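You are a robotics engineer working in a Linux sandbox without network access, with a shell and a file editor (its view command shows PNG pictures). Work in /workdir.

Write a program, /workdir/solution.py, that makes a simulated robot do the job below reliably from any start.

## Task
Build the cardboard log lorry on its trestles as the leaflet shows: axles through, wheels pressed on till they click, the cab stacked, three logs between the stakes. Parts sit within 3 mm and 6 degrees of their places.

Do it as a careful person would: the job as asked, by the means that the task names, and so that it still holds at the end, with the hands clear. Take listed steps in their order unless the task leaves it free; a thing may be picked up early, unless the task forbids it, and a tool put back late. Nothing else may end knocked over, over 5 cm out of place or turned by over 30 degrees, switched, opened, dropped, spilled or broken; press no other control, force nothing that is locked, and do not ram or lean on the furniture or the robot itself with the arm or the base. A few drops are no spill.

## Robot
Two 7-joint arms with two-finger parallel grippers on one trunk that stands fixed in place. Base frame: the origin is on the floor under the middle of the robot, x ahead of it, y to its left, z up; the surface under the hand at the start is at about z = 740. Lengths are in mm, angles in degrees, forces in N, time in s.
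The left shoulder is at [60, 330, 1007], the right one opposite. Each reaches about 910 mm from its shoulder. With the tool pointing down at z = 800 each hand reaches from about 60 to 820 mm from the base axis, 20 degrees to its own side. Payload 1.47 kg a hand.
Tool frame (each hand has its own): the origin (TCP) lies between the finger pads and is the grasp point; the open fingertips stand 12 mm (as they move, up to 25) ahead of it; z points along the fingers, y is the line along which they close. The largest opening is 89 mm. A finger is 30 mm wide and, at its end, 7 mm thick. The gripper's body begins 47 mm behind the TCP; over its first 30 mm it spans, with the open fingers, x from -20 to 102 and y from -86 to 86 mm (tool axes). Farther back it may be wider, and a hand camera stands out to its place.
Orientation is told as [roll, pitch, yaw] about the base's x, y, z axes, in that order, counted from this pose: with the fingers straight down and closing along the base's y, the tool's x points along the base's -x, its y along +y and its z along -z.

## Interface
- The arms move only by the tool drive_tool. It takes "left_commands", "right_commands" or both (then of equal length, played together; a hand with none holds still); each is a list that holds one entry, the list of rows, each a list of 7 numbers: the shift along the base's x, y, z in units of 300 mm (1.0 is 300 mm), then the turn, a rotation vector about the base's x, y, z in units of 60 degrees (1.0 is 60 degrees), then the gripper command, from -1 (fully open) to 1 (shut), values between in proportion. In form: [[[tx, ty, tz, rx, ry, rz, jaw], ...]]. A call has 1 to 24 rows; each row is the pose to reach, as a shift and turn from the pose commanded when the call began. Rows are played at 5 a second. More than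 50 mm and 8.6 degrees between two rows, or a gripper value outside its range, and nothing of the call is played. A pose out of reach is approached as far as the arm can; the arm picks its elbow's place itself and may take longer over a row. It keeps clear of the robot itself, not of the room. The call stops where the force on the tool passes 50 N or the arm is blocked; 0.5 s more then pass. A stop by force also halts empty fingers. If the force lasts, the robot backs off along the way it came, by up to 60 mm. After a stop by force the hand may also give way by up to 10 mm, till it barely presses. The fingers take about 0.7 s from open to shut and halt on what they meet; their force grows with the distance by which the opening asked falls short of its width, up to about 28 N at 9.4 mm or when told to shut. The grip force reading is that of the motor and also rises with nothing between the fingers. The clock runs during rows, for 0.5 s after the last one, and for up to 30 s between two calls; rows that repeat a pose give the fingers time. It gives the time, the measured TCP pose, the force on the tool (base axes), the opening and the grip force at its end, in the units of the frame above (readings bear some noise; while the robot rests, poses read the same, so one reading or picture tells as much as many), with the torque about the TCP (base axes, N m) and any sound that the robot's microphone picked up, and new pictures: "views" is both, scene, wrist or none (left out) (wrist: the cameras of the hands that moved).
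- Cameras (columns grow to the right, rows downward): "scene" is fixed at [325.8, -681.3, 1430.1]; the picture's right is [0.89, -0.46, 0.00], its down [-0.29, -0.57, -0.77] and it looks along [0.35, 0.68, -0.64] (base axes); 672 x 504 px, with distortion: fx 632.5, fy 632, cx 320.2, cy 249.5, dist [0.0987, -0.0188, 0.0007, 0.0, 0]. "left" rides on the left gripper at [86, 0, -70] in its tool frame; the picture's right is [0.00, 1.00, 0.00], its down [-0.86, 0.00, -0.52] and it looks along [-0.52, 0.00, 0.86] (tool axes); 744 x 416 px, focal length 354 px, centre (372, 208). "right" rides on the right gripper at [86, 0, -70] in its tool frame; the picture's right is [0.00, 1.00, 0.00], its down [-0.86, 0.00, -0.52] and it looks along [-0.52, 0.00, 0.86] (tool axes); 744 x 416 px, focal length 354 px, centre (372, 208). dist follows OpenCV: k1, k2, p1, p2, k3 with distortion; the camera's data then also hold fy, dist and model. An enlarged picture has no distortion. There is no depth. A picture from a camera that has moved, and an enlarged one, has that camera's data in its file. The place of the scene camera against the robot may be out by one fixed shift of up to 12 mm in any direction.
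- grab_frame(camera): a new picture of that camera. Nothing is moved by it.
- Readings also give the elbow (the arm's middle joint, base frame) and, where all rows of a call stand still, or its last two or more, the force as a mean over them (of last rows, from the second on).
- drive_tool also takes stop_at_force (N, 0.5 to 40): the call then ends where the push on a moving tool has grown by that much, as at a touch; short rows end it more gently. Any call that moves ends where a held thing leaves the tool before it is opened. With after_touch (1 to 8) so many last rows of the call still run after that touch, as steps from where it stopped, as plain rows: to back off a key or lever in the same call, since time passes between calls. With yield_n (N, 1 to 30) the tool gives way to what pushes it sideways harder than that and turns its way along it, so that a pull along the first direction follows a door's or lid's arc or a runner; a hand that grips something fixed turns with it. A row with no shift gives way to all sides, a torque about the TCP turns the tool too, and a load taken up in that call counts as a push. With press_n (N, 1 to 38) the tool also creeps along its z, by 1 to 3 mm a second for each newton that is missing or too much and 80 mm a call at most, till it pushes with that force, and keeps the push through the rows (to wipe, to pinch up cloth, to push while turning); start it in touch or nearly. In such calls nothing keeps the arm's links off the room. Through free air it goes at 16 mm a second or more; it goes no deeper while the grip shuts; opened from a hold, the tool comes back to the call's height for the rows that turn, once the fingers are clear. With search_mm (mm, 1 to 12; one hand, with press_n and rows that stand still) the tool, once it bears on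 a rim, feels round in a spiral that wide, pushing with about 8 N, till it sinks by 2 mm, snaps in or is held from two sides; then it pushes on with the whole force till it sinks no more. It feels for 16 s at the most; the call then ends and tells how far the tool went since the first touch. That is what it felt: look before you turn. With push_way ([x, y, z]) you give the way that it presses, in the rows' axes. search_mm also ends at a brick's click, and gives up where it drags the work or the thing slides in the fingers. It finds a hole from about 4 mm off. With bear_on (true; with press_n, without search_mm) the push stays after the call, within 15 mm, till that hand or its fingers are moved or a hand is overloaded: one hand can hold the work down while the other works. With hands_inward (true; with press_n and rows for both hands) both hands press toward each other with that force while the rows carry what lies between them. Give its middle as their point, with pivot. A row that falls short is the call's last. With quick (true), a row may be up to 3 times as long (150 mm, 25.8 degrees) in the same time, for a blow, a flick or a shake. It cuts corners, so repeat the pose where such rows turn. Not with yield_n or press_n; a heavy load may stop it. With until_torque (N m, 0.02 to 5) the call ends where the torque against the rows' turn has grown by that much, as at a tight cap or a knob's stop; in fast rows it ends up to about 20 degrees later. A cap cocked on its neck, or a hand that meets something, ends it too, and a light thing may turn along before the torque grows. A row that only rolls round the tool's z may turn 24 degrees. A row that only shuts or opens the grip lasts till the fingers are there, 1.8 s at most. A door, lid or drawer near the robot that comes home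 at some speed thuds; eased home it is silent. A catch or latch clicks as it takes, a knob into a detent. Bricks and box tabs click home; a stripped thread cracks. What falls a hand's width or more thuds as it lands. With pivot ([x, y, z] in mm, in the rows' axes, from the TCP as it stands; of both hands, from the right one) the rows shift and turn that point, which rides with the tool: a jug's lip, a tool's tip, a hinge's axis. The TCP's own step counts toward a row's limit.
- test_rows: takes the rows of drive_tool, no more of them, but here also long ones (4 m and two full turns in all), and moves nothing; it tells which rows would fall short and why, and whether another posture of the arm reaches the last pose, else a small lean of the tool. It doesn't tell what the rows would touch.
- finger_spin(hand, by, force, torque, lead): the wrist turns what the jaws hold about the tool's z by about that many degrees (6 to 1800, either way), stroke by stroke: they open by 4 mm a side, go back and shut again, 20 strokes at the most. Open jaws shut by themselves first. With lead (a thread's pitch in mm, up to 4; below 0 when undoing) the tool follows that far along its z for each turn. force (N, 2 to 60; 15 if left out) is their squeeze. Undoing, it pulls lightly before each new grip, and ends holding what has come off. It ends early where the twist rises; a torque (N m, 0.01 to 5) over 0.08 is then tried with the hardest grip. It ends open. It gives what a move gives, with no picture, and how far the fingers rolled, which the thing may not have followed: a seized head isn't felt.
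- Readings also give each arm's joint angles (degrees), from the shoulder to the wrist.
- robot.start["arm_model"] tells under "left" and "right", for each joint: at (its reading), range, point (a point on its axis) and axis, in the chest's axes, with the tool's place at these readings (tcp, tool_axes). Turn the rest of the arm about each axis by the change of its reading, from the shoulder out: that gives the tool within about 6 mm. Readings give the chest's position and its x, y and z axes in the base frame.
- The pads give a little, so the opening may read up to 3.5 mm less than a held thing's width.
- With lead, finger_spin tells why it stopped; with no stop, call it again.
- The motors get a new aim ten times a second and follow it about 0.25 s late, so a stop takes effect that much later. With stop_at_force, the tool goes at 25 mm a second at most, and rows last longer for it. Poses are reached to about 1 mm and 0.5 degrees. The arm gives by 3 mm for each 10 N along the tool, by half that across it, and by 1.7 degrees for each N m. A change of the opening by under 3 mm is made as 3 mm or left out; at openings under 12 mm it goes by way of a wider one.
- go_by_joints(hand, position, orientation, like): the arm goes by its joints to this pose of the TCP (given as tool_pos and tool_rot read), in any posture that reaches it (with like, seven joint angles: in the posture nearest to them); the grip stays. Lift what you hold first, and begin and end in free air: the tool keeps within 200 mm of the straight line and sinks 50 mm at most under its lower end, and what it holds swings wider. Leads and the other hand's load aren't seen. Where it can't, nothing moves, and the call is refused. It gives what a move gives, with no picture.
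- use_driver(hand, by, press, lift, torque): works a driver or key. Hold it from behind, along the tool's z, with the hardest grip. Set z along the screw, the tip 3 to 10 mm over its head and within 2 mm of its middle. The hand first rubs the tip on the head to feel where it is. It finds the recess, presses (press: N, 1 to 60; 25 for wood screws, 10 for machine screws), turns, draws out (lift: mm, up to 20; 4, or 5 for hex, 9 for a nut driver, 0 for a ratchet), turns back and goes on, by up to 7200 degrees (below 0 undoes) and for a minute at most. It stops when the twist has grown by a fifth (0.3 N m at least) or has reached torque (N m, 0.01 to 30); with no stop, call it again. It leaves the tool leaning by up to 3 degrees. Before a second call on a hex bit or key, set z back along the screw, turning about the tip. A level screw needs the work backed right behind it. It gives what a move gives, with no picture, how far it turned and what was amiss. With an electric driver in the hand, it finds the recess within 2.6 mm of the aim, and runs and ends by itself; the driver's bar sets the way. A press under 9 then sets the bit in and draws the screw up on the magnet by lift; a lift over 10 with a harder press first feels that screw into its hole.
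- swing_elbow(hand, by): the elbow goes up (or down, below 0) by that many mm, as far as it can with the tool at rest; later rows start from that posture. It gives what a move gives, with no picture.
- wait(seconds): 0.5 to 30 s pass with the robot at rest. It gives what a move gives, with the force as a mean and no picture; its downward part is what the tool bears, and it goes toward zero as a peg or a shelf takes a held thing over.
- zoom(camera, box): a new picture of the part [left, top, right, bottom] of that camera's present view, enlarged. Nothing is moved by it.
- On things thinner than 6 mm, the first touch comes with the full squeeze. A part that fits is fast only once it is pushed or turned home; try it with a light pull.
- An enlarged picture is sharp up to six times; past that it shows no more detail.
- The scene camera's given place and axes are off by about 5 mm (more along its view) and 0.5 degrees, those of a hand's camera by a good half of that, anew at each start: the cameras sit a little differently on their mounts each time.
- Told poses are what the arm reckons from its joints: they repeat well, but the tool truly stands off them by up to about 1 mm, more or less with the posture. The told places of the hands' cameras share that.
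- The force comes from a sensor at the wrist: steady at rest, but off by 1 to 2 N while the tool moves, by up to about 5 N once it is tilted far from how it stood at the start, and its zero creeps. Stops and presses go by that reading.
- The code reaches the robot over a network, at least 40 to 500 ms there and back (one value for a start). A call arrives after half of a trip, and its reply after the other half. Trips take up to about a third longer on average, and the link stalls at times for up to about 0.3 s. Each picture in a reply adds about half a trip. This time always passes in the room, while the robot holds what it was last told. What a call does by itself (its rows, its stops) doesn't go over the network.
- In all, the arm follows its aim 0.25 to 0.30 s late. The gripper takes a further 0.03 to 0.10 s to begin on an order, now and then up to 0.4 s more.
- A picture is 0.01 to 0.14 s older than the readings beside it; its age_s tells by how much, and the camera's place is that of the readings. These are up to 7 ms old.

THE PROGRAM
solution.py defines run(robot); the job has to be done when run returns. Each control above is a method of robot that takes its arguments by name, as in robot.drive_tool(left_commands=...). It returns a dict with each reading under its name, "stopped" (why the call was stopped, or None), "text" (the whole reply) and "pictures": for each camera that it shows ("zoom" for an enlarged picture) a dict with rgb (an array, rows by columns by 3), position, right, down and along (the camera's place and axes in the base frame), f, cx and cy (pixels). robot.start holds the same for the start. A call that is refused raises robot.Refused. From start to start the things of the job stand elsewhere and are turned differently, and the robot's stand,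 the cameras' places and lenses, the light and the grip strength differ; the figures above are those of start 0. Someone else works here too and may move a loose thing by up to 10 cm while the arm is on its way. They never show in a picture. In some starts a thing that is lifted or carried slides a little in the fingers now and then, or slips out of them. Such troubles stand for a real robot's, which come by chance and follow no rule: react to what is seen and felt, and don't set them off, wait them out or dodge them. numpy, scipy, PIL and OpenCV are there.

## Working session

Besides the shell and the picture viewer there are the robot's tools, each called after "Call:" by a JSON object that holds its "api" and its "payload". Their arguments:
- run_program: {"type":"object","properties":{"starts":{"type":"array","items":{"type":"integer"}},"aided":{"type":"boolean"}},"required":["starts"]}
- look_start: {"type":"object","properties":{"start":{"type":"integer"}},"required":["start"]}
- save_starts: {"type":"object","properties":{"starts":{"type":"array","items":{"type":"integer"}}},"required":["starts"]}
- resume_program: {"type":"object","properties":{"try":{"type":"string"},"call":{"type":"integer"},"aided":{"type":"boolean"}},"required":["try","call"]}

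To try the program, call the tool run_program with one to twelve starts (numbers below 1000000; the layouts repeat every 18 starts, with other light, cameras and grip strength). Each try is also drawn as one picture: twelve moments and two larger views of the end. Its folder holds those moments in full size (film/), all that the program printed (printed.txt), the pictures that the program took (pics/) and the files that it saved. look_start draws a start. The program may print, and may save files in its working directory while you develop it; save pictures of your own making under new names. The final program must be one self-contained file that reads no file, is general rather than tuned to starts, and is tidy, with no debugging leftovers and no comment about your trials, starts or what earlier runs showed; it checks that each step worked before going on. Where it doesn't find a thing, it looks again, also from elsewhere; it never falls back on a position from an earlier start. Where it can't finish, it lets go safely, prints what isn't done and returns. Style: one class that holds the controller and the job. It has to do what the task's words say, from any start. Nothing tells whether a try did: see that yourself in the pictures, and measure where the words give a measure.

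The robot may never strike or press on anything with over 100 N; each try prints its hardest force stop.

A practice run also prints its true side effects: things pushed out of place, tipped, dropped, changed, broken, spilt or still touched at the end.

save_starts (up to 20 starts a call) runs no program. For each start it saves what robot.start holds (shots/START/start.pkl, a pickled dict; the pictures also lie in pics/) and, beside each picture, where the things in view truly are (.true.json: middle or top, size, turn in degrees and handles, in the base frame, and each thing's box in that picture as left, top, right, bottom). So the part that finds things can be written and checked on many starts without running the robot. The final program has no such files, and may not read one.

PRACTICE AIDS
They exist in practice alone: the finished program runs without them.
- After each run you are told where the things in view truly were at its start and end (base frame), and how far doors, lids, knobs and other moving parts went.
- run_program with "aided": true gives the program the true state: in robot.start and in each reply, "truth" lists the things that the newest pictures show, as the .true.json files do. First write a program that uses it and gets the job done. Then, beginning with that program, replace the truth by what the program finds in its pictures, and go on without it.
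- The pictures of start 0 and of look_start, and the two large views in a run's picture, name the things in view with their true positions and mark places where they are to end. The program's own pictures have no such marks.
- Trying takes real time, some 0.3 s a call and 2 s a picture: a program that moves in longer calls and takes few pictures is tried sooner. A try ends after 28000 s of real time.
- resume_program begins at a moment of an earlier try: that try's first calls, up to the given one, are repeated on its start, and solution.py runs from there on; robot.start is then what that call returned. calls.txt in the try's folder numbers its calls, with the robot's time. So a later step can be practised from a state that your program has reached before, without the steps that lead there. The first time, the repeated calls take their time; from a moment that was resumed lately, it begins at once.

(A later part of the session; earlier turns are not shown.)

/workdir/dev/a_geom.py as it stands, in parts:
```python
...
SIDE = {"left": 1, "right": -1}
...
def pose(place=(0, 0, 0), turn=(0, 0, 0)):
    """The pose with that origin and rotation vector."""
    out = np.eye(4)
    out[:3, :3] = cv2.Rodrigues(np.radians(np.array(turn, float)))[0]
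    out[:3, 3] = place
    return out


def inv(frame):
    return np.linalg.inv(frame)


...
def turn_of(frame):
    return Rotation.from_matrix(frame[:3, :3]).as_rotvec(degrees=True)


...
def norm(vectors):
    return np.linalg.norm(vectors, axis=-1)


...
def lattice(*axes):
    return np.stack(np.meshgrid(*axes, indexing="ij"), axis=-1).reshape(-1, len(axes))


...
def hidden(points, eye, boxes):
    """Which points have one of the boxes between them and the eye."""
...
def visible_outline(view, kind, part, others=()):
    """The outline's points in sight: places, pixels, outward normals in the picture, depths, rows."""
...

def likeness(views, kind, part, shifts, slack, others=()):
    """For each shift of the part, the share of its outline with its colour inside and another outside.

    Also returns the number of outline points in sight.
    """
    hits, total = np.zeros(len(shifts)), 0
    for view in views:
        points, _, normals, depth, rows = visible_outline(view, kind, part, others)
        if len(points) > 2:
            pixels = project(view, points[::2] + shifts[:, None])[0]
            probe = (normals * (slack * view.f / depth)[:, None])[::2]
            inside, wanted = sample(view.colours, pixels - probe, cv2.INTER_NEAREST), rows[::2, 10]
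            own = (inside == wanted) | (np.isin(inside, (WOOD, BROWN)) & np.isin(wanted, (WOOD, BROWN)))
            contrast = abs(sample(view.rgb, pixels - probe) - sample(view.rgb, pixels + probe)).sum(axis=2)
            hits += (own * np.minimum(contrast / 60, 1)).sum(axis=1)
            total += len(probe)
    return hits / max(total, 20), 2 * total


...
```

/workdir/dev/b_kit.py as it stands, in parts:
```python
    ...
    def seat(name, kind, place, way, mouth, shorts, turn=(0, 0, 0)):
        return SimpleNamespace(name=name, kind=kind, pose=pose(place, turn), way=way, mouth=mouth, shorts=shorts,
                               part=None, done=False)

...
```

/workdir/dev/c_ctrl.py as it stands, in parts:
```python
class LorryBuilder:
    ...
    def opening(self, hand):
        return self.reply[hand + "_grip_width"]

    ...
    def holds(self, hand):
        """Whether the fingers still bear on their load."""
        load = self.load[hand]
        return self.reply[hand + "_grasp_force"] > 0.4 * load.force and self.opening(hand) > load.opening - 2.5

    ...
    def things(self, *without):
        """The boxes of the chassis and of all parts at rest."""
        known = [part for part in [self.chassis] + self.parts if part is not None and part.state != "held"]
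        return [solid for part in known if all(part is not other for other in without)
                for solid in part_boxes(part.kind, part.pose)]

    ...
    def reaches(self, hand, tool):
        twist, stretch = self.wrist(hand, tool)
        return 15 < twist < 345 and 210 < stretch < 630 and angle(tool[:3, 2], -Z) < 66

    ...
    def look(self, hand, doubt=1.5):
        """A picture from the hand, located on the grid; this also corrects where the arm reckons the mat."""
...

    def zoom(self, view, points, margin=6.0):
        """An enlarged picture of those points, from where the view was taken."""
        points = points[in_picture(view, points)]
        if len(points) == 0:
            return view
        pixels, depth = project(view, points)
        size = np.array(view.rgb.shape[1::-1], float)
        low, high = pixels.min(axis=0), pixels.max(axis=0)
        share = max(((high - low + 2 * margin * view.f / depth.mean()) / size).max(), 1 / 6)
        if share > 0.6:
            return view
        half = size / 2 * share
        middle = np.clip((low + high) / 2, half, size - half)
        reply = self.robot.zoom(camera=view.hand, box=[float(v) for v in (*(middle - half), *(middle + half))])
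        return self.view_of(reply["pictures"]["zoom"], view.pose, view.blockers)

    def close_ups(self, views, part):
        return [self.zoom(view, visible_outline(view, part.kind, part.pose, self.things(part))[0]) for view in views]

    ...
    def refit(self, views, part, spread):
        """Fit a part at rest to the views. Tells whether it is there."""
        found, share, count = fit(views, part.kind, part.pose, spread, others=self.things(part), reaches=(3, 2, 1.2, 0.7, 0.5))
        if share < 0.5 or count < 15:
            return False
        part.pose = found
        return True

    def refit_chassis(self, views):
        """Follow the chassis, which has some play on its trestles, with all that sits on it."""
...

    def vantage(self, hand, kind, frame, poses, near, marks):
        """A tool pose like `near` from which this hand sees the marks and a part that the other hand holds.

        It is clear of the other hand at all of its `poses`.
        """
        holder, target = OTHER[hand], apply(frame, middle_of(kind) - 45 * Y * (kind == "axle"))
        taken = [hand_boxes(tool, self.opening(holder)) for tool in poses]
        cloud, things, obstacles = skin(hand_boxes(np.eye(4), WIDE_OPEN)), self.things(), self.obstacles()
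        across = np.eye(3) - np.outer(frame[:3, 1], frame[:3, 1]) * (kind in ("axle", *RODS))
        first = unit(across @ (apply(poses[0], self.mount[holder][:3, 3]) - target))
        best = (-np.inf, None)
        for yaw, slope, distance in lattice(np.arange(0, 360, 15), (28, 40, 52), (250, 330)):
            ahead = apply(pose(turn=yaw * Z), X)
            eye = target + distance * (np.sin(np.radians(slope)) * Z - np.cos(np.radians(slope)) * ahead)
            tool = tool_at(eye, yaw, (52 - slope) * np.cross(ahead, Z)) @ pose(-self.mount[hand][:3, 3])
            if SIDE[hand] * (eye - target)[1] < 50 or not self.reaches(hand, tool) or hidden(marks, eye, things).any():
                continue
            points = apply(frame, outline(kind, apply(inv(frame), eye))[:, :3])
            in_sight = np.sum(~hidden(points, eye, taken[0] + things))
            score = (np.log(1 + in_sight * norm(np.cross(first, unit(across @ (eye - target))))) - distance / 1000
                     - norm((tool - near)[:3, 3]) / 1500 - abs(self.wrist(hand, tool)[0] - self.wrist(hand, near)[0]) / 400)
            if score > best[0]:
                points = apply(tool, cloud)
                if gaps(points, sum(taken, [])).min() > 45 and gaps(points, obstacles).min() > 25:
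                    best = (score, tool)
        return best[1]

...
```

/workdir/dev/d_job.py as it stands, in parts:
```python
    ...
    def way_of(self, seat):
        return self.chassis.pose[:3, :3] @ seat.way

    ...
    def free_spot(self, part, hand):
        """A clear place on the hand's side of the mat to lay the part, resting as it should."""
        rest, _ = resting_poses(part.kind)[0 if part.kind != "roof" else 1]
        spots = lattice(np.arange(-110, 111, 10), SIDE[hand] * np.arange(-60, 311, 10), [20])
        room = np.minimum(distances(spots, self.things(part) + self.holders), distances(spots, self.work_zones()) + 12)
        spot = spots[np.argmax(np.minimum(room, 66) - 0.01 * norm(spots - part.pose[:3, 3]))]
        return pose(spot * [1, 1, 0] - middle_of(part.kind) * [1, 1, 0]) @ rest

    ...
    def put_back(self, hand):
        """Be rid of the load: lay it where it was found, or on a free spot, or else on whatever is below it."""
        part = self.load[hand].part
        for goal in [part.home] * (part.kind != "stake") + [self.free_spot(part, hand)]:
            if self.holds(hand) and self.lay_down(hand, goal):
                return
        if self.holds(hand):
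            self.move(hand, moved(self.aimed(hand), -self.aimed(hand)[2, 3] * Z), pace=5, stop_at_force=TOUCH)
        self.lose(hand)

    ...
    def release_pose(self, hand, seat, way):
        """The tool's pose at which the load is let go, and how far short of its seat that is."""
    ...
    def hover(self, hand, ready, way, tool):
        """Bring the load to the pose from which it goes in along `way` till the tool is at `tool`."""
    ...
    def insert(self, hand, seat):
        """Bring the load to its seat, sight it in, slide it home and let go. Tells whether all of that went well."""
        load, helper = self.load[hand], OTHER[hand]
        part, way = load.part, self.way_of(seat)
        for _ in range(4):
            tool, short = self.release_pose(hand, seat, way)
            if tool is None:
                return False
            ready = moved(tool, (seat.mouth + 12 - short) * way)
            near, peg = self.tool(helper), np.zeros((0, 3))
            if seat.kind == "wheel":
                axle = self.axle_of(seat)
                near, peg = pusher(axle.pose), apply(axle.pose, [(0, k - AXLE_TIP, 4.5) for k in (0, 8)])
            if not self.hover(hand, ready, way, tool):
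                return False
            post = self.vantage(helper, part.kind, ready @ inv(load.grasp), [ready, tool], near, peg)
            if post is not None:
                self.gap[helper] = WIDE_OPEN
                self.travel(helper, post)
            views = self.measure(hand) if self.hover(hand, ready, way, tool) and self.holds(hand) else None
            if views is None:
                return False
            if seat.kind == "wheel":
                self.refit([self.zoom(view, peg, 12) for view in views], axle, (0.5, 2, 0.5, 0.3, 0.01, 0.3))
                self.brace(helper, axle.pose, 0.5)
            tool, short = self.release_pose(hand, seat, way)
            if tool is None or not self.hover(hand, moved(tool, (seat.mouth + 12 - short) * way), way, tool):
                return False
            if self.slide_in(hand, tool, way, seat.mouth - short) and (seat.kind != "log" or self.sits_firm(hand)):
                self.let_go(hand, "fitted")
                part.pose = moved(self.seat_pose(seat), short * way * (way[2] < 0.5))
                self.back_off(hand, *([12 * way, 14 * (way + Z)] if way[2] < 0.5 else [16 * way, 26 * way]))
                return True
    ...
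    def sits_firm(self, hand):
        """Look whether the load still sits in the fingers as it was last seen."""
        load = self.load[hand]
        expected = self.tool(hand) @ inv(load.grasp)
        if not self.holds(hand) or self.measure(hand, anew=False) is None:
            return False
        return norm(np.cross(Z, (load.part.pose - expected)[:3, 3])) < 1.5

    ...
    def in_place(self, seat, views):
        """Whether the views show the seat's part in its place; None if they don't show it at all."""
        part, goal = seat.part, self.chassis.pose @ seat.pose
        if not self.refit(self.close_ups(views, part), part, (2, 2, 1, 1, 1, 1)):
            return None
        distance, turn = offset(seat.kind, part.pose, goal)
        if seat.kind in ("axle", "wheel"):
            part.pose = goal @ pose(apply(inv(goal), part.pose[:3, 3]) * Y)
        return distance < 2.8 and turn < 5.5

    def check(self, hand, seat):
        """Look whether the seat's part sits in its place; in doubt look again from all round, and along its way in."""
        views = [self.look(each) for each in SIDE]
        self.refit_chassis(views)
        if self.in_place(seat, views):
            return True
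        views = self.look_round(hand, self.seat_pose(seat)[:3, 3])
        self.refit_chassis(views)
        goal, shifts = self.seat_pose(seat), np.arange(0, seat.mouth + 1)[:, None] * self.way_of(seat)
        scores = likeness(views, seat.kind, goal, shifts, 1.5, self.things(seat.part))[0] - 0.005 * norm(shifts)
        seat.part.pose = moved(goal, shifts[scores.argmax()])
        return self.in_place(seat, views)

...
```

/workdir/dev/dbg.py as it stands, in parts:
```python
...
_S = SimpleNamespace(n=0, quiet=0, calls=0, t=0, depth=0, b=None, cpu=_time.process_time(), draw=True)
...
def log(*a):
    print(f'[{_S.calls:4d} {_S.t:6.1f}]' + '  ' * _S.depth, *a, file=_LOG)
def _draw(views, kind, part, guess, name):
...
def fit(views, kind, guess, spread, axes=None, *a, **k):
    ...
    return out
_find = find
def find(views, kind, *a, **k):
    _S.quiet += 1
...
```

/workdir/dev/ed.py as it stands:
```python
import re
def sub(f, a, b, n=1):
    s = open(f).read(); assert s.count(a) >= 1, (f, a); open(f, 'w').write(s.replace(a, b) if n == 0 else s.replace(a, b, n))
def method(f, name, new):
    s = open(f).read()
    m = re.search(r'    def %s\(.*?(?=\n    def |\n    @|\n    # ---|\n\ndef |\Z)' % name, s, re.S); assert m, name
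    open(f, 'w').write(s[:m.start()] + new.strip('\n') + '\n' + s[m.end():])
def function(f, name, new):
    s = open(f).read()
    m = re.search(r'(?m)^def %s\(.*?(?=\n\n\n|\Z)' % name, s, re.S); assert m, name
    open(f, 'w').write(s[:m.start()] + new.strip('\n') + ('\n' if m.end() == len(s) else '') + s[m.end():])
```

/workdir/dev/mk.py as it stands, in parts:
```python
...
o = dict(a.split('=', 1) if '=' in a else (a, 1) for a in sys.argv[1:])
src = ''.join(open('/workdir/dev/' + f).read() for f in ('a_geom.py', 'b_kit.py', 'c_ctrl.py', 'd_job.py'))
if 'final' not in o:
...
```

View /tmp/m.jpg

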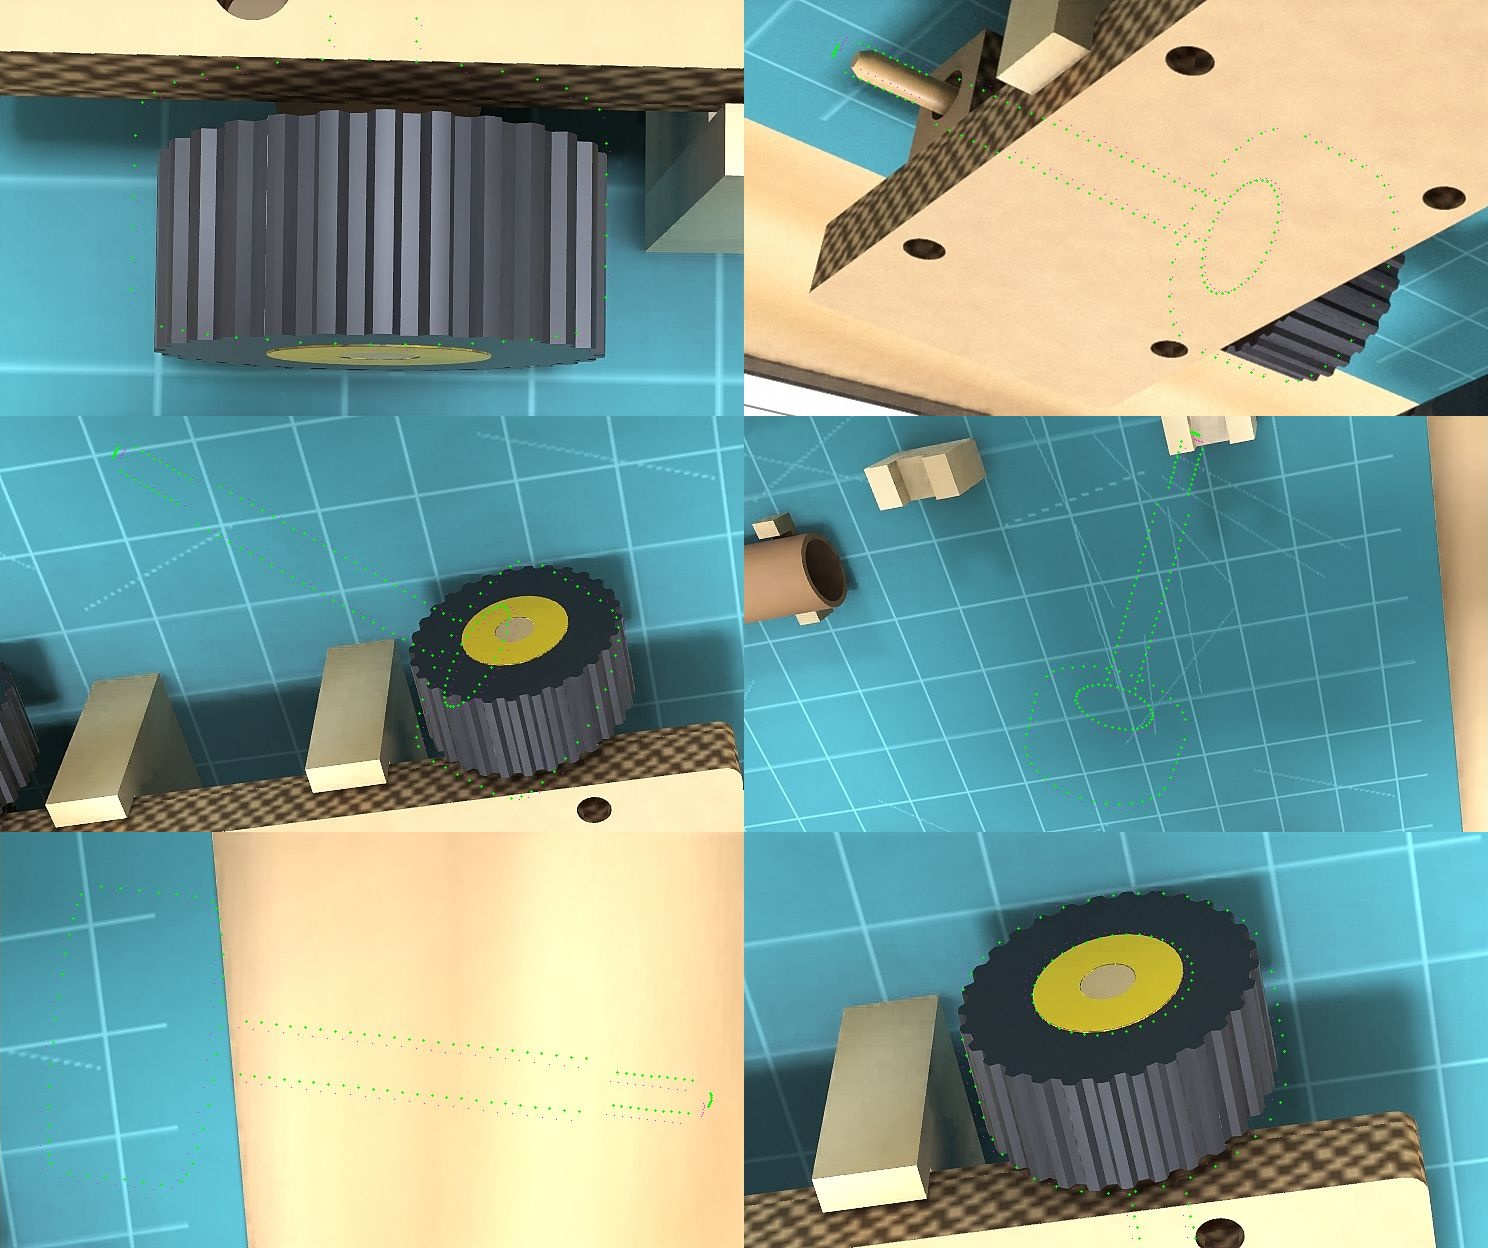

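```bash
cd /workdir/runs/018_start25 && ls pics | grep -c png; ls pics | grep "png" | tail -5 | tr '\n' ' '; python -c "
import cv2,numpy as np,glob
a=cv2.imread('f038_stake.jpg');b=cv2.imread('f041_stake.jpg');c=cv2.imread('f039_chassis.jpg')
cv2.imwrite('/tmp/m.jpg',cv2.resize(np.vstack([c,a,b]),None,fx=.8,fy=.8))"
```

```text
176
544_right.png 545_zoom.png 548_left.png 549_right.png 550_zoom.png 
```

View /tmp/m.jpg

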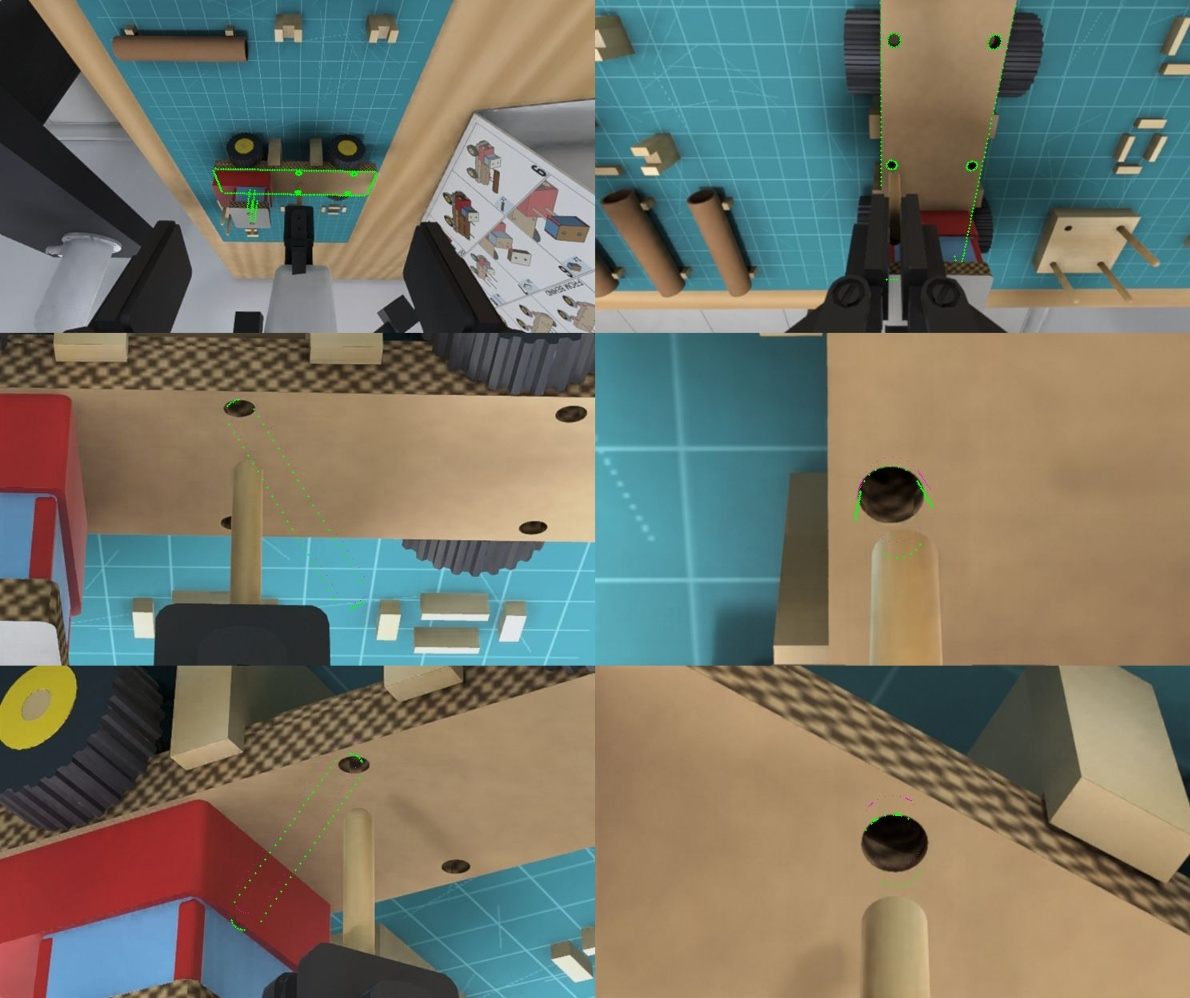

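```bash
cd /workdir/dev && f() { grep -a "^\[ *\($2\) " ../runs/$1/log.txt | grep -a "fit#\|find\|pick [swb]\|forget\|offset\|lay_down r\|= insert\|stopped\|= slide" | sed 's/  */ /g; s/\[ /[/g' | cut -c1-150; }; f 018_start25 "3[0-9]\|4[01]\|20[89]\|21[0-9]\|22[0-3]"; echo; f 018_start21 "21[0-9]\|22[0-7]\|46[0-9]\|47[0-3]"; grep -a "^\[  \(2[5-9]\|3[7-9]\|4[01]\) " ../runs/018_start25/log.txt | grep -a ">R" | cut -c1-120
```

```text
[30 83.6] pick window[99.9 -107.2 -0.3] plan(right 0.4 w52 room 10.2 pick y101 l1 put y90 l0)
[33 86.1] fit#2 window at [100.01 -106.74 0.02] d [0.13 0.48 0.28] r [0.5 0.36 0.05] q 0.93 n 114
[37 93.6] lay_down right [-110. -60. 0.]
[208 338.5] fit#25 bonnet at [-27.35 0.56 44.72] d [-0.47 -0.19 -0.02] r [0.42 0.72 0.36] q 0.65 n 164
[208 338.5] offset bonnet [-0.47 -0.19 -0.02] 0.50 mm 0.9 deg
[208 338.5] pick window[-110.4 -59.5 0.2] plan(right 1.4 w40 room 7.9 pick y0 l0 put y-91 l0)
[211 343.3] fit#26 window at [-112.73 -59.49 0.14] d [-2.29 0.03 -0.02] r [0.01 -0.04 -0.96] q 0.03 n 3
[211 343.3] forget window[-110.4 -59.5 0.2]
[220 362.6] find window 1.9s [([-104.0, -87.6, 0.0], 89.6, 1.4)]
[220 362.6] pick window[-104. -87.6 0. ] plan(right 1.3 w52 room 9.2 pick y90 l1 put y179 l0)
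[223 366.8] fit#27 window at [-104.98 -87.92 0.19] d [-1.01 -0.29 0.18] r [0.89 -0.54 0.3 ] q 0.99 n 116

[210 336.0] fit#25 bonnet at [-26.54 0.19 44.77] d [0.3 -0.23 -0.05] r [-0.08 -0.07 0.3 ] q 0.64 n 156
[210 336.0] offset bonnet [0.3 -0.23 -0.05] 0.38 mm 0.3 deg
[210 336.0] pick window[-110.8 -60.9 0.3] plan(right 1.9 w52 room 6.6 pick y90 l0 put y180 l0)
[214 344.6] fit#26 window at [-110.8 -60.14 0.29] d [0. 0.8 0.01] r [-0.01 -0. 0.18] q 0.01 n 1
[214 344.6] forget window[-110.8 -60.9 0.3]
[224 364.3] find window 1.1s [([-70.8, -87.7, -0.4], 87.2, 0.3)]
[224 364.3] pick window[-70.8 -87.7 -0.4] plan(right 1.1 w52 room 7.9 pick y87 l0 put y180 l0)
[227 367.8] fit#27 window at [-70.62 -87.89 -0.07] d [0.22 -0.21 0.34] r [0.14 -0.16 0.06] q 0.93 n 113
[467 741.9] = slide_in True cpu 0.1
[469 744.6] = insert True cpu 1.4
[471 744.6] fit#58 chassis at [25.17 -0.06 -0.04] d [0.52 0.53 -0.04] r [-0.16 -0.09 0.84] q 0.93 n 288
[473 744.6] fit#59 stake at [96.69 25.52 56.31] d [-0.05 0.61 -1.49] r [0.21 -0.84 0. ] q 0.33 n 27
[  25   75.2]     >R4 [  57.21 -223.9    51.07] y69 l0 err [-0.2   0.04  0.34] F [ 0.  -0.3 -0.1] w 56.2 g 17.0 j7 108 e
[  26   76.6]       >R3 [  61.79 -249.32   82.65] y90 l1 err [-0.09  0.56 -0.1 ] F [ 0.1  0.  -0.1] w 56.2 g 16.7 j7 89 
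[  27   78.8]       >R7 [  61.54 -249.48   48.55] y90 l1 err [-0.34  0.4  -0.2 ] F [-0.1  0.2  0.1] w 56.2 g 16.2 j7 87 
[  28   80.3]       >R4 [  62.17 -250.06   32.85] y90 l1 err [-0.05  0.22 -0.41] F [-0.1 -0.2  0.2] w 56.2 g 16.2 j7 86 
[  29   81.8]         >R1 [  62.27 -250.16   32.85] y90 l1 err [ 0.05  0.12 -0.41] F [-0.2 -0.3  0.3] w 59.0 g 0.0 j7 86
[  37   93.6]     >R4 [ 100.11 -106.48   49.85] y101 l0 err [-0.37  0.18  0.2 ] F [ 0.1 -0.2 -0.2] w 51.8 g 16.1 j7 91 e
[  38   96.4]       >R9 [-109.5   -59.28   83.09] y90 l1 err [-0.43  0.17  0.75] F [-0.2 -0.1 -0. ] w 51.8 g 16.5 j7 120
[  39   98.5]       >R7 [-109.33  -59.57   48.59] y90 l1 err [-0.26 -0.12  0.25] F [-0.1 -0.   0.3] w 51.8 g 16.7 j7 117
[  40  100.1]       >R4 [-109.3   -59.02   32.49] y90 l1 err [-0.48  0.31  0.11] F [ 0.  -0.1 -0. ] w 51.8 g 16.4 j7 116
[  41  101.6]         >R1 [-109.4   -59.12   32.49] y90 l1 err [-0.58  0.21  0.11] F [ 0.  -0.2  0.2] w 55.1 g 0.0 j7 11
```

```bash
cd /workdir/runs/018_start21 && python -c "
import cv2,numpy as np,glob
a=cv2.imread('f059_stake.jpg');b=cv2.imread('f057_stake.jpg') if glob.glob('f057_stake.jpg') else cv2.imread('f056_stake.jpg')
cv2.imwrite('/tmp/m2.jpg',cv2.resize(np.vstack([b,a]),None,fx=.7,fy=.7))"; grep -a "^\[ *\(45[0-9]\|46[0-9]\) " log.txt | grep -a "fit#\|>R\|slide" | sed 's/  */ /g; s/\[ /[/g; s/ j7.*el [0-9]*//' | cut -c1-130 | tail -22
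```

```text
[450 716.4] >R10 [96.48 24.89 117.03] y-40 l1 err [0.17 0.73 -0.52] F [0.2 -0.2 0.4] w 6.0 g 24.6 
[455 722.0] fit#56 stake at [95.98 23.43 88.54] d [0.19 -0.14 -2.02] r [-0.23 1.23 -0.27] q 0.58 n 43
[455 722.0] fit#57 chassis at [24.65 -0.59 -0.07] d [0.05 -0.02 -0.07] r [-0.21 -0.05 0.02] q 0.95 n 310
[456 725.5] >R7 [107.3 11.71 105.9 ] y-50 l35 err [-0.08 0.09 -0.44] F [0.2 -0. 0.2] w 6.0 g 25.0 
[456 725.5] slide_in right [107.4 11.6 83.8] [-0. 0. 1.] 10.50
[457 726.4] >R1 [107.6 11.61 102.7 ] y-50 l35 err [0.15 0.09 -1.08] F [0.7 0.2 0.4] w 6.0 g 24.7 4.0 
[458 727.3] >R1 [107.7 11.51 100.5 ] y-50 l35 err [0.47 -0. -0.92] F [0.3 -0.2 0.6] w 6.0 g 24.8 4.0 
[459 728.1] >R1 [107.8 11.71 97.5 ] y-50 l35 err [0.74 0.16 -0.84] F [0.7 0.4 0.7] w 6.0 g 25.3 4.0 
[460 730.2] >R7 [108.7 10.61 92.4 ] y-50 l35 err [1.77 -0.88 2.11] F [0.99 -1.4 4.7 ] w 6.0 g 25.2 8.0 
[461 731.5] >R3 [106.9 11.61 98.9 ] y-50 l35 err [-0.02 0.1 -0.39] F [0.3 0.1 -0.1] w 6.0 g 25.4 
[462 733.8] >R8 [107.7 10.11 90.8 ] y-50 l35 err [0.77 -0.18 0.51] F [0.6 -0.7 3. ] w 6.0 g 24.8 8.0 
[463 735.0] >R3 [107.7 10.51 98.9 ] y-50 l35 err [0.77 0.2 -0.39] F [0.8 0.5 0.3] w 6.0 g 24.8 
[464 737.3] >R8 [107.61 13.31 90.2 ] y-50 l35 err [0.68 0.62 -0.09] F [0.5 -0.2 2.6] w 5.7 g 25.0 8.0 
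[465 738.6] >R3 [107.2 12.71 99.1 ] y-50 l35 err [0.28 -0. -0.19] F [0.4 0.2 0.1] w 5.7 g 24.6 
[466 740.8] >R8 [108.4 12.01 90.3 ] y-50 l35 err [0.28 0.52 0.01] F [0. 0.9 1.6] w 5.7 g 24.7 8.0 
[467 741.9] >R2 [109.2 10.7 85.1] y-50 l35 err [1.07 -0.77 0.31] F [0.4 -1. 3.1] w 5.7 g 24.9 8.0 
[467 741.9] = slide_in True cpu 0.1
[468 743.0] >R1 [108.6 11.8 84.5] y-50 l35 err [0.48 0.33 -0.29] F [0.5 0.2 0.6] w 14.1 g 0.0 
[469 744.6] >R5 [108.6 11.51 126.6 ] y-50 l35 err [0.48 -0.08 -0.19] F [0.3 -0.1 0.3] w 14.1 g 0.0 
```

View /tmp/m2.jpg

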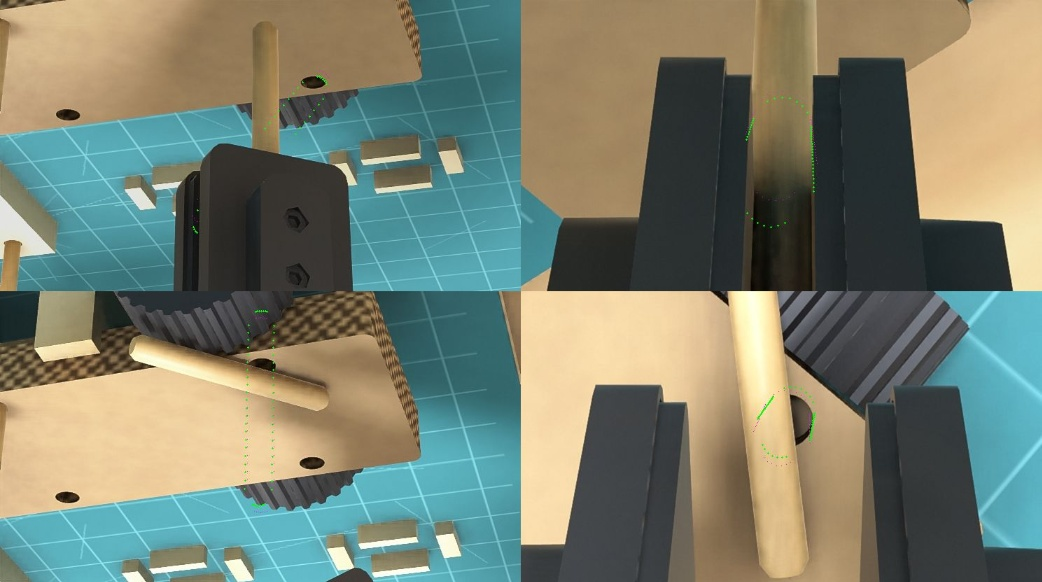

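```bash
cd /workdir/dev && cat > e9.py <<'EOF'
from ed import *
K, C, D, A = 'b_kit.py', 'c_ctrl.py', 'd_job.py', 'a_geom.py'
sub(A, '''def likeness(views''', '''def fit_held(views, kind, expected, tool, others, squash):
    """Fit a part that may have slid or turned between the fingers' pads. Returns what `fit` does."""
    best = (-np.inf, None)
    for x, z, turn in sorted(lattice((0, -8, 8), (0, -8, 8), (0, -16, 16)), key=norm):
        guess = tool @ pose((x, 0, z + 18), turn * Y) @ pose(-18 * Z) @ inv(tool) @ expected
        found, share, count = fit(views, kind, guess, (4, 1, 4, 1, 8, 1), tool, others, squash, (4, 3, 2, 1.2, 0.7, 0.5, 0.4))
        score = count * (1.7 - 0.7 / max(share, 0.01)) - 0.6 * norm((found - expected)[:3, 3])
        if score > best[0]:
            best = (score, (found, share, count))
        if share > 0.85 and count > 50:
            break
    return best[1]


def likeness(views''')
method(C, 'measure', '''
    def measure(self, hand, marks=()):
        """Find with both cameras how the load sits in the fingers. Returns the views if that succeeds."""
        load = self.load[hand]
        part, views = load.part, [self.look(each) for each in SIDE]
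        tool = self.tool(hand)
        part.pose = tool @ inv(load.grasp)
        squash = max(1 - self.opening(hand) / load.width, 0) * (part.kind in ("wheel", "axle"))
        found, share, count = fit_held(self.close_ups(views, part, 12), part.kind, part.pose, tool, self.things(), squash)
        self.refit_chassis(views)
        if share < 0.55 or count < 30:
            return None
        part.pose, load.grasp = found, inv(found) @ tool
        return views
'''.replace(", marks=()", ""))
method(C, 'close_ups', '''
    def close_ups(self, views, part, margin=6.0):
        """Enlarged pictures of the part; the cameras must still be where the views were taken."""
        return [self.zoom(view, visible_outline(view, part.kind, part.pose, self.things(part))[0], margin) for view in views]
''')
sub(C, "def zoom(self, view, points, margin=6.0):", "def zoom(self, view, points, margin):")
sub(C, "        if share > 0.6:\n", "        if share > 0.7:\n")
sub(D, "self.measure(hand, anew=False)", "self.measure(hand)")
sub(D, "if not self.refit(self.close_ups(views, part), part, (2, 2, 1, 1, 1, 1)):", "if not self.refit(views, part, (2, 2, 1, 1, 1, 1)):")
sub(D, '''        if self.in_place(seat, views):
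            return True
''', '''        if self.in_place(seat, self.close_ups(views, seat.part)):
            return True
''')
sub(D, '''        for _ in range(4):
            tool, short = self.release_pose(hand, seat, way)
''', '''        for attempt in range(4):
            tool, short = self.release_pose(hand, seat, way)
''')
sub(D, '''            views = self.measure(hand) if self.hover(hand, ready, way, tool) and self.holds(hand) else None
            if views is None:
                return False
            if seat.kind == "wheel":
                self.refit([self.zoom(view, peg, 12) for view in views], axle, (0.5, 2, 0.5, 0.3, 0.01, 0.3))
''', '''            if not (self.hover(hand, ready, way, tool) and self.holds(hand)):
                return False
            views = self.measure(hand)
            if views is None and attempt < 2:
                vain.append(self.tool(helper))
                continue
            if seat.kind == "wheel":
                self.refit([self.zoom(view, peg, 12) for view in views or ()], axle, (0.5, 2, 0.5, 0.3, 0.01, 0.3))
''')
sub(D, "part, way = load.part, self.way_of(seat)\n", "part, way, vain = load.part, self.way_of(seat), []\n")
sub(D, "[ready, tool], near, peg)", "[ready, tool], near, peg, vain)")
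sub(C, "poses, near, marks):", "poses, near, marks, vain):")
sub(C, "It is clear of the other hand at all of its `poses`.", "It is clear of the other hand at all of its `poses`, and unlike those that were tried in `vain`.")
sub(C, '''            if SIDE[hand] * (eye - target)[1] < 50 or not self.reaches(hand, tool) or hidden(marks, eye, things).any():
''', '''            if (SIDE[hand] * (eye - target)[1] < 50 or not self.reaches(hand, tool) or hidden(marks, eye, things).any()
                    or any(norm((tool - other)[:3, 3]) < 90 for other in vain)):
''')
sub(D, '''for goal in [part.home] * (part.kind != "stake") + [self.free_spot(part, hand)]:''', '''for goal in (part.home, self.free_spot(part, hand)):''')
sub('dbg.py', '''_find = find
''', '''_fit_held = fit_held
def fit_held(views, kind, expected, tool, others, squash):
    _S.quiet += 1
    t = _time.process_time()
    out = _fit_held(views, kind, expected, tool, others, squash)
    _S.quiet -= 1
    _S.n += 1
    d = tool[:3, :3].T
    log(f'fit#{_S.n} held {kind} at', out[0][:3, 3], 'd', d @ (out[0] - expected)[:3, 3], 'r', d @ turn_of(out[0] @ inv(expected)), 'q %.2f n %d' % out[1:], '%.1fs' % (_time.process_time() - t))
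    _draw(views, kind, out[0], expected, f'f{_S.n:03d}_{kind}.jpg')
    vs = [SimpleNamespace(rgb=v.rgb.astype(np.uint8), pose=v.pose, f=v.f, range=v.range, centre=v.centre, blockers=v.blockers) for v in views]
    _pickle.dump((vs, kind, expected, tool, others, squash, out), open(f'held{_S.n:03d}.pkl', 'wb'))
    return out
_find = find
''')
EOF
python e9.py && python mk.py
```

```text
1683 lines
```

Call:
{"api": "run_program", "payload": {"starts": [19,21,26,27,28,34]}}

```text
start 19: the program ran to its end; ended at 253 s after 151 calls; force stops 0; side effects: lorry wheel0 is still touched; picture: runs/019_start19/film.png
truly, at the start (base frame, mm): wheel axle middle [509.0, 147.0, 770.0], turned -94.0 degrees; wheel axle middle [584.0, 147.0, 770.0], turned -94.0 degrees; bonnet middle [625.0, -147.0, 759.0], turned 154.0 degrees; window block middle [575.0, -321.0, 758.0], turned 89.0 degrees; cab roof middle [419.0, -325.0, 760.0], turned -90.0 degrees; stake middle [437.0, -180.0, 773.0], turned -90.0 degrees; stake middle [437.0, -224.0, 773.0], turned -90.0 degrees; stake middle [393.0, -180.0, 773.0], turned -90.0 degrees; stake middle [393.0, -224.0, 773.0], turned -90.0 degrees; log middle [417.0, 245.0, 761.0], turned -90.0 degrees; log middle [417.0, 180.0, 761.0], turned -90.0 degrees; log middle [417.0, 115.0, 761.0], turned -90.0 degrees; wheel middle [509.0, -214.0, 770.0], turned 164.0 degrees; wheel middle [584.0, -214.0, 770.0], turned 164.0 degrees; lorry chassis middle [514.0, -55.0, 803.0], turned -90.0 degrees; lorry board middle [489.0, -55.0, 763.0], turned -90.0 degrees
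truly, at the end (base frame, mm): wheel axle middle [576.0, -54.0, 771.0], turned -4.0 degrees; wheel axle middle [452.0, -51.0, 771.0], turned -167.0 degrees; bonnet middle [511.0, -366.0, 759.0], turned 90.0 degrees; window block middle [575.0, -321.0, 758.0], turned 89.0 degrees; cab roof middle [419.0, -325.0, 760.0], turned -90.0 degrees; stake middle [437.0, -180.0, 773.0], turned -90.0 degrees; stake middle [437.0, -224.0, 773.0], turned -90.0 degrees; stake middle [393.0, -224.0, 773.0], turned -90.0 degrees; log middle [417.0, 245.0, 761.0], turned -90.0 degrees; log middle [417.0, 180.0, 761.0], turned -90.0 degrees; log middle [417.0, 115.0, 761.0], turned -90.0 degrees; wheel middle [448.0, -123.0, 770.0], turned 180.0 degrees; wheel middle [584.0, -214.0, 770.0], turned 28.0 degrees; lorry board middle [489.0, -55.0, 763.0], turned -90.0 degrees; lorry chassis middle [514.0, -55.0, 803.0], turned -91.0 degrees; leaflet middle [840.0, -37.0, 873.0], turned -79.0 degrees
, f'f{_S.n:03d}_{kind}.jpg')
                ~~~~~^^^^^^^^^^^^^^^^^^^^^^^^^^^^^^^^^^^^^^^^^^^^^^^^^^^^^^^
  File "solution.py", line 1556, in _draw
    cv2.imwrite(name, np.hstack(ims)[..., ::-1], [cv2.IMWRITE_JPEG_QUALITY, 80])
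                      ~~~~~~~~~^^^^^
    return _nx.concatenate(arrs, 1, dtype=dtype, casting=casting)
           ~~~~~~~~~~~~~~~^^^^^^^^^^^^^^^^^^^^^^^^^^^^^^^^^^^^^^^
ValueError: need at least one array to concatenate

start 21: the program ran to its end; ended at 639 s after 445 calls; force stops 0; side effects: none; picture: runs/019_start21/film.png
truly, at the start (base frame, mm): wheel axle middle [509.0, 147.0, 770.0], turned -93.0 degrees; wheel axle middle [584.0, 147.0, 770.0], turned -93.0 degrees; bonnet middle [552.0, -144.0, 759.0], turned 59.0 degrees; window block middle [610.0, -270.0, 758.0], turned 113.0 degrees; cab roof middle [419.0, -325.0, 760.0], turned -90.0 degrees; stake middle [437.0, -180.0, 773.0], turned -90.0 degrees; stake middle [437.0, -224.0, 773.0], turned -90.0 degrees; stake middle [393.0, -180.0, 773.0], turned -90.0 degrees; stake middle [393.0, -224.0, 773.0], turned -90.0 degrees; log middle [417.0, 245.0, 761.0], turned -90.0 degrees; log middle [417.0, 180.0, 761.0], turned -90.0 degrees; log middle [417.0, 115.0, 761.0], turned -90.0 degrees; wheel middle [509.0, -214.0, 770.0], turned 158.0 degrees; wheel middle [584.0, -214.0, 770.0], turned 158.0 degrees; lorry chassis middle [514.0, -55.0, 803.0], turned -90.0 degrees; lorry board middle [489.0, -55.0, 763.0], turned -90.0 degrees
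truly, at the end (base frame, mm): wheel axle middle [576.0, -55.0, 771.0], turned 0.0 degrees; wheel axle middle [452.0, -55.0, 771.0], turned -180.0 degrees; bonnet middle [450.0, -55.0, 804.0], turned -90.0 degrees; window block middle [462.0, -55.0, 825.0], turned -89.0 degrees; cab roof middle [462.0, -55.0, 839.0], turned -90.0 degrees; stake middle [518.0, -31.0, 807.0], turned -80.0 degrees; stake middle [518.0, -78.0, 807.0], turned -81.0 degrees; stake middle [586.0, -30.0, 807.0], turned -80.0 degrees; stake middle [586.0, -78.0, 807.0], turned -82.0 degrees; log middle [552.0, -55.0, 820.0], turned -90.0 degrees; log middle [552.0, -45.0, 803.0], turned -90.0 degrees; log middle [552.0, -65.0, 803.0], turned -90.0 degrees; wheel middle [452.0, -94.0, 771.0], turned 0.0 degrees; wheel middle [576.0, -94.0, 771.0], turned 0.0 degrees; lorry chassis middle [514.0, -55.0, 803.0], turned -90.0 degrees; lorry board middle [489.0, -55.0, 763.0], turned -90.0 degrees
The lorry is built.

start 26: the program ran to its end; ended at 937 s after 481 calls; force stops 0; side effects: none; picture: runs/019_start26/film.png
truly, at the start (base frame, mm): wheel axle middle [559.0, 247.0, 770.0], turned -91.0 degrees; wheel axle middle [634.0, 247.0, 770.0], turned -91.0 degrees; bonnet middle [647.0, -54.0, 759.0], turned -71.0 degrees; window block middle [397.0, -229.0, 758.0], turned 82.0 degrees; cab roof middle [469.0, -225.0, 760.0], turned -90.0 degrees; stake middle [487.0, -80.0, 773.0], turned -90.0 degrees; stake middle [487.0, -124.0, 773.0], turned -90.0 degrees; stake middle [443.0, -80.0, 773.0], turned -90.0 degrees; stake middle [443.0, -124.0, 773.0], turned -90.0 degrees; log middle [467.0, 345.0, 761.0], turned -90.0 degrees; log middle [467.0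, 280.0, 761.0], turned -90.0 degrees; log middle [467.0, 215.0, 761.0], turned -90.0 degrees; wheel middle [559.0, -114.0, 770.0], turned 97.0 degrees; wheel middle [634.0, -114.0, 770.0], turned 97.0 degrees; lorry chassis middle [564.0, 45.0, 803.0], turned -90.0 degrees; lorry board middle [539.0, 45.0, 763.0], turned -90.0 degrees
truly, at the end (base frame, mm): wheel axle middle [626.0, 45.0, 771.0], turned -1.0 degrees; wheel axle middle [502.0, 46.0, 771.0], turned 179.0 degrees; bonnet middle [500.0, 46.0, 804.0], turned -90.0 degrees; window block middle [512.0, 46.0, 825.0], turned 89.0 degrees; cab roof middle [512.0, 46.0, 839.0], turned -91.0 degrees; stake middle [545.0, -164.0, 751.0], turned -157.0 degrees; stake middle [487.0, -124.0, 773.0], turned -90.0 degrees; stake middle [544.0, -235.0, 751.0], turned -135.0 degrees; stake middle [443.0, -124.0, 773.0], turned -90.0 degrees; log middle [467.0, 345.0, 761.0], turned -90.0 degrees; log middle [467.0, 280.0, 761.0], turned -90.0 degrees; log middle [467.0, 215.0, 761.0], turned -90.0 degrees; wheel middle [501.0, 6.0, 771.0], turned 179.0 degrees; wheel middle [625.0, 5.0, 771.0], turned -1.0 degrees; lorry chassis middle [564.0, 45.0, 803.0], turned -91.0 degrees; lorry board middle [539.0, 45.0, 763.0], turned -90.0 degrees
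Stopped: the stake 1 could not be fitted
Not done: stake 1, stake 2, stake 3, stake 4, log 1, log 2, log 3

start 27: the program ran to its end; ended at 959 s after 603 calls; force stops 0; side effects: none; picture: runs/019_start27/film.png
truly, at the start (base frame, mm): wheel axle middle [609.0, 197.0, 770.0], turned -91.0 degrees; wheel axle middle [684.0, 197.0, 770.0], turned -91.0 degrees; bonnet middle [680.0, -94.0, 759.0], turned 154.0 degrees; window block middle [460.0, -33.0, 758.0], turned 83.0 degrees; cab roof middle [519.0, -275.0, 760.0], turned -90.0 degrees; stake middle [537.0, -130.0, 773.0], turned -90.0 degrees; stake middle [537.0, -174.0, 773.0], turned -90.0 degrees; stake middle [493.0, -130.0, 773.0], turned -90.0 degrees; stake middle [493.0, -174.0, 773.0], turned -90.0 degrees; log middle [517.0, 295.0, 761.0], turned -90.0 degrees; log middle [517.0, 230.0, 761.0], turned -90.0 degrees; log middle [517.0, 165.0, 761.0], turned -90.0 degrees; wheel middle [609.0, -164.0, 770.0], turned 78.0 degrees; wheel middle [684.0, -164.0, 770.0], turned 78.0 degrees; lorry chassis middle [614.0, -5.0, 803.0], turned -90.0 degrees; lorry board middle [589.0, -5.0, 763.0], turned -90.0 degrees
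truly, at the end (base frame, mm): wheel axle middle [676.0, -4.0, 771.0], turned -180.0 degrees; wheel axle middle [552.0, -5.0, 771.0], turned -180.0 degrees; bonnet middle [550.0, -5.0, 804.0], turned -90.0 degrees; window block middle [562.0, -5.0, 825.0], turned 90.0 degrees; cab roof middle [562.0, -4.0, 839.0], turned -90.0 degrees; stake middle [618.0, 20.0, 807.0], turned -83.0 degrees; stake middle [686.0, 20.0, 807.0], turned -79.0 degrees; stake middle [618.0, -28.0, 807.0], turned -87.0 degrees; stake middle [493.0, -174.0, 773.0], turned -77.0 degrees; log middle [517.0, 295.0, 761.0], turned -90.0 degrees; log middle [517.0, 230.0, 761.0], turned -90.0 degrees; log middle [517.0, 165.0, 761.0], turned -90.0 degrees; wheel middle [552.0, -44.0, 771.0], turned 0.0 degrees; wheel middle [676.0, -43.0, 771.0], turned 180.0 degrees; lorry chassis middle [614.0, -4.0, 803.0], turned -90.0 degrees; lorry board middle [589.0, -5.0, 763.0], turned -90.0 degrees
Stopped: the stake 4 could not be fitted
Not done: stake 4, log 1, log 2, log 3

start 28: the program ran to its end; ended at 751 s after 455 calls; force stops 0; side effects: none; picture: runs/019_start28/film.png
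truly, at the start (base frame, mm): wheel axle middle [609.0, 247.0, 770.0], turned -92.0 degrees; wheel axle middle [684.0, 247.0, 770.0], turned -92.0 degrees; bonnet middle [664.0, -180.0, 759.0], turned -144.0 degrees; window block middle [583.0, -183.0, 758.0], turned -99.0 degrees; cab roof middle [519.0, -225.0, 760.0], turned -90.0 degrees; stake middle [537.0, -80.0, 773.0], turned -90.0 degrees; stake middle [537.0, -124.0, 773.0], turned -90.0 degrees; stake middle [493.0, -80.0, 773.0], turned -90.0 degrees; stake middle [493.0, -124.0, 773.0], turned -90.0 degrees; log middle [517.0, 345.0, 761.0], turned -90.0 degrees; log middle [517.0, 280.0, 761.0], turned -90.0 degrees; log middle [517.0, 215.0, 761.0], turned -90.0 degrees; wheel middle [609.0, -114.0, 770.0], turned 122.0 degrees; wheel middle [684.0, -114.0, 770.0], turned 122.0 degrees; lorry chassis middle [614.0, 45.0, 803.0], turned -90.0 degrees; lorry board middle [589.0, 45.0, 763.0], turned -90.0 degrees
truly, at the end (base frame, mm): wheel axle middle [676.0, 44.0, 771.0], turned -1.0 degrees; wheel axle middle [552.0, 46.0, 771.0], turned -1.0 degrees; bonnet middle [550.0, 45.0, 804.0], turned -90.0 degrees; window block middle [562.0, 46.0, 825.0], turned -91.0 degrees; cab roof middle [562.0, 46.0, 839.0], turned -91.0 degrees; stake middle [618.0, 69.0, 807.0], turned -86.0 degrees; stake middle [686.0, 68.0, 807.0], turned -73.0 degrees; stake middle [617.0, 20.0, 807.0], turned -94.0 degrees; stake middle [686.0, 21.0, 807.0], turned -75.0 degrees; log middle [652.0, 44.0, 820.0], turned -90.0 degrees; log middle [652.0, 54.0, 803.0], turned -90.0 degrees; log middle [652.0, 34.0, 802.0], turned -90.0 degrees; wheel middle [551.0, 6.0, 771.0], turned -1.0 degrees; wheel middle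 [675.0, 5.0, 771.0], turned 179.0 degrees; lorry chassis middle [614.0, 45.0, 803.0], turned -91.0 degrees; lorry board middle [589.0, 45.0, 763.0], turned -90.0 degrees
The lorry is built.

start 34: the program ran to its end; ended at 679 s after 495 calls; force stops 0; side effects: none; picture: runs/019_start34/film.png
truly, at the start (base frame, mm): wheel axle middle [559.0, 97.0, 770.0], turned -91.0 degrees; wheel axle middle [634.0, 97.0, 770.0], turned -91.0 degrees; bonnet middle [696.0, -367.0, 758.0], turned 124.0 degrees; window block middle [397.0, -356.0, 758.0], turned 6.0 degrees; cab roof middle [469.0, -375.0, 760.0], turned -90.0 degrees; stake middle [487.0, -230.0, 773.0], turned -90.0 degrees; stake middle [487.0, -274.0, 773.0], turned -90.0 degrees; stake middle [443.0, -230.0, 773.0], turned -90.0 degrees; stake middle [443.0, -274.0, 773.0], turned -90.0 degrees; log middle [467.0, 195.0, 761.0], turned -90.0 degrees; log middle [467.0, 130.0, 761.0], turned -90.0 degrees; log middle [467.0, 65.0, 761.0], turned -90.0 degrees; wheel middle [559.0, -264.0, 770.0], turned 110.0 degrees; wheel middle [634.0, -264.0, 770.0], turned 110.0 degrees; lorry chassis middle [564.0, -105.0, 803.0], turned -90.0 degrees; lorry board middle [539.0, -105.0, 763.0], turned -90.0 degrees
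truly, at the end (base frame, mm): wheel axle middle [626.0, -106.0, 771.0], turned 0.0 degrees; bonnet middle [500.0, -105.0, 804.0], turned -90.0 degrees; window block middle [512.0, -105.0, 825.0], turned 91.0 degrees; cab roof middle [512.0, -105.0, 839.0], turned -90.0 degrees; stake middle [568.0, -81.0, 807.0], turned -88.0 degrees; stake middle [636.0, -82.0, 807.0], turned -70.0 degrees; stake middle [568.0, -130.0, 807.0], turned -87.0 degrees; stake middle [636.0, -129.0, 807.0], turned -87.0 degrees; log middle [602.0, -107.0, 820.0], turned -90.0 degrees; log middle [602.0, -97.0, 802.0], turned -90.0 degrees; log middle [602.0, -117.0, 802.0], turned -90.0 degrees; wheel middle [501.0, -145.0, 771.0], turned 0.0 degrees; wheel middle [625.0, -145.0, 771.0], turned 0.0 degrees; lorry chassis middle [564.0, -105.0, 803.0], turned -90.0 degrees; lorry board middle [539.0, -105.0, 763.0], turned -90.0 degrees
The lorry is built.
```

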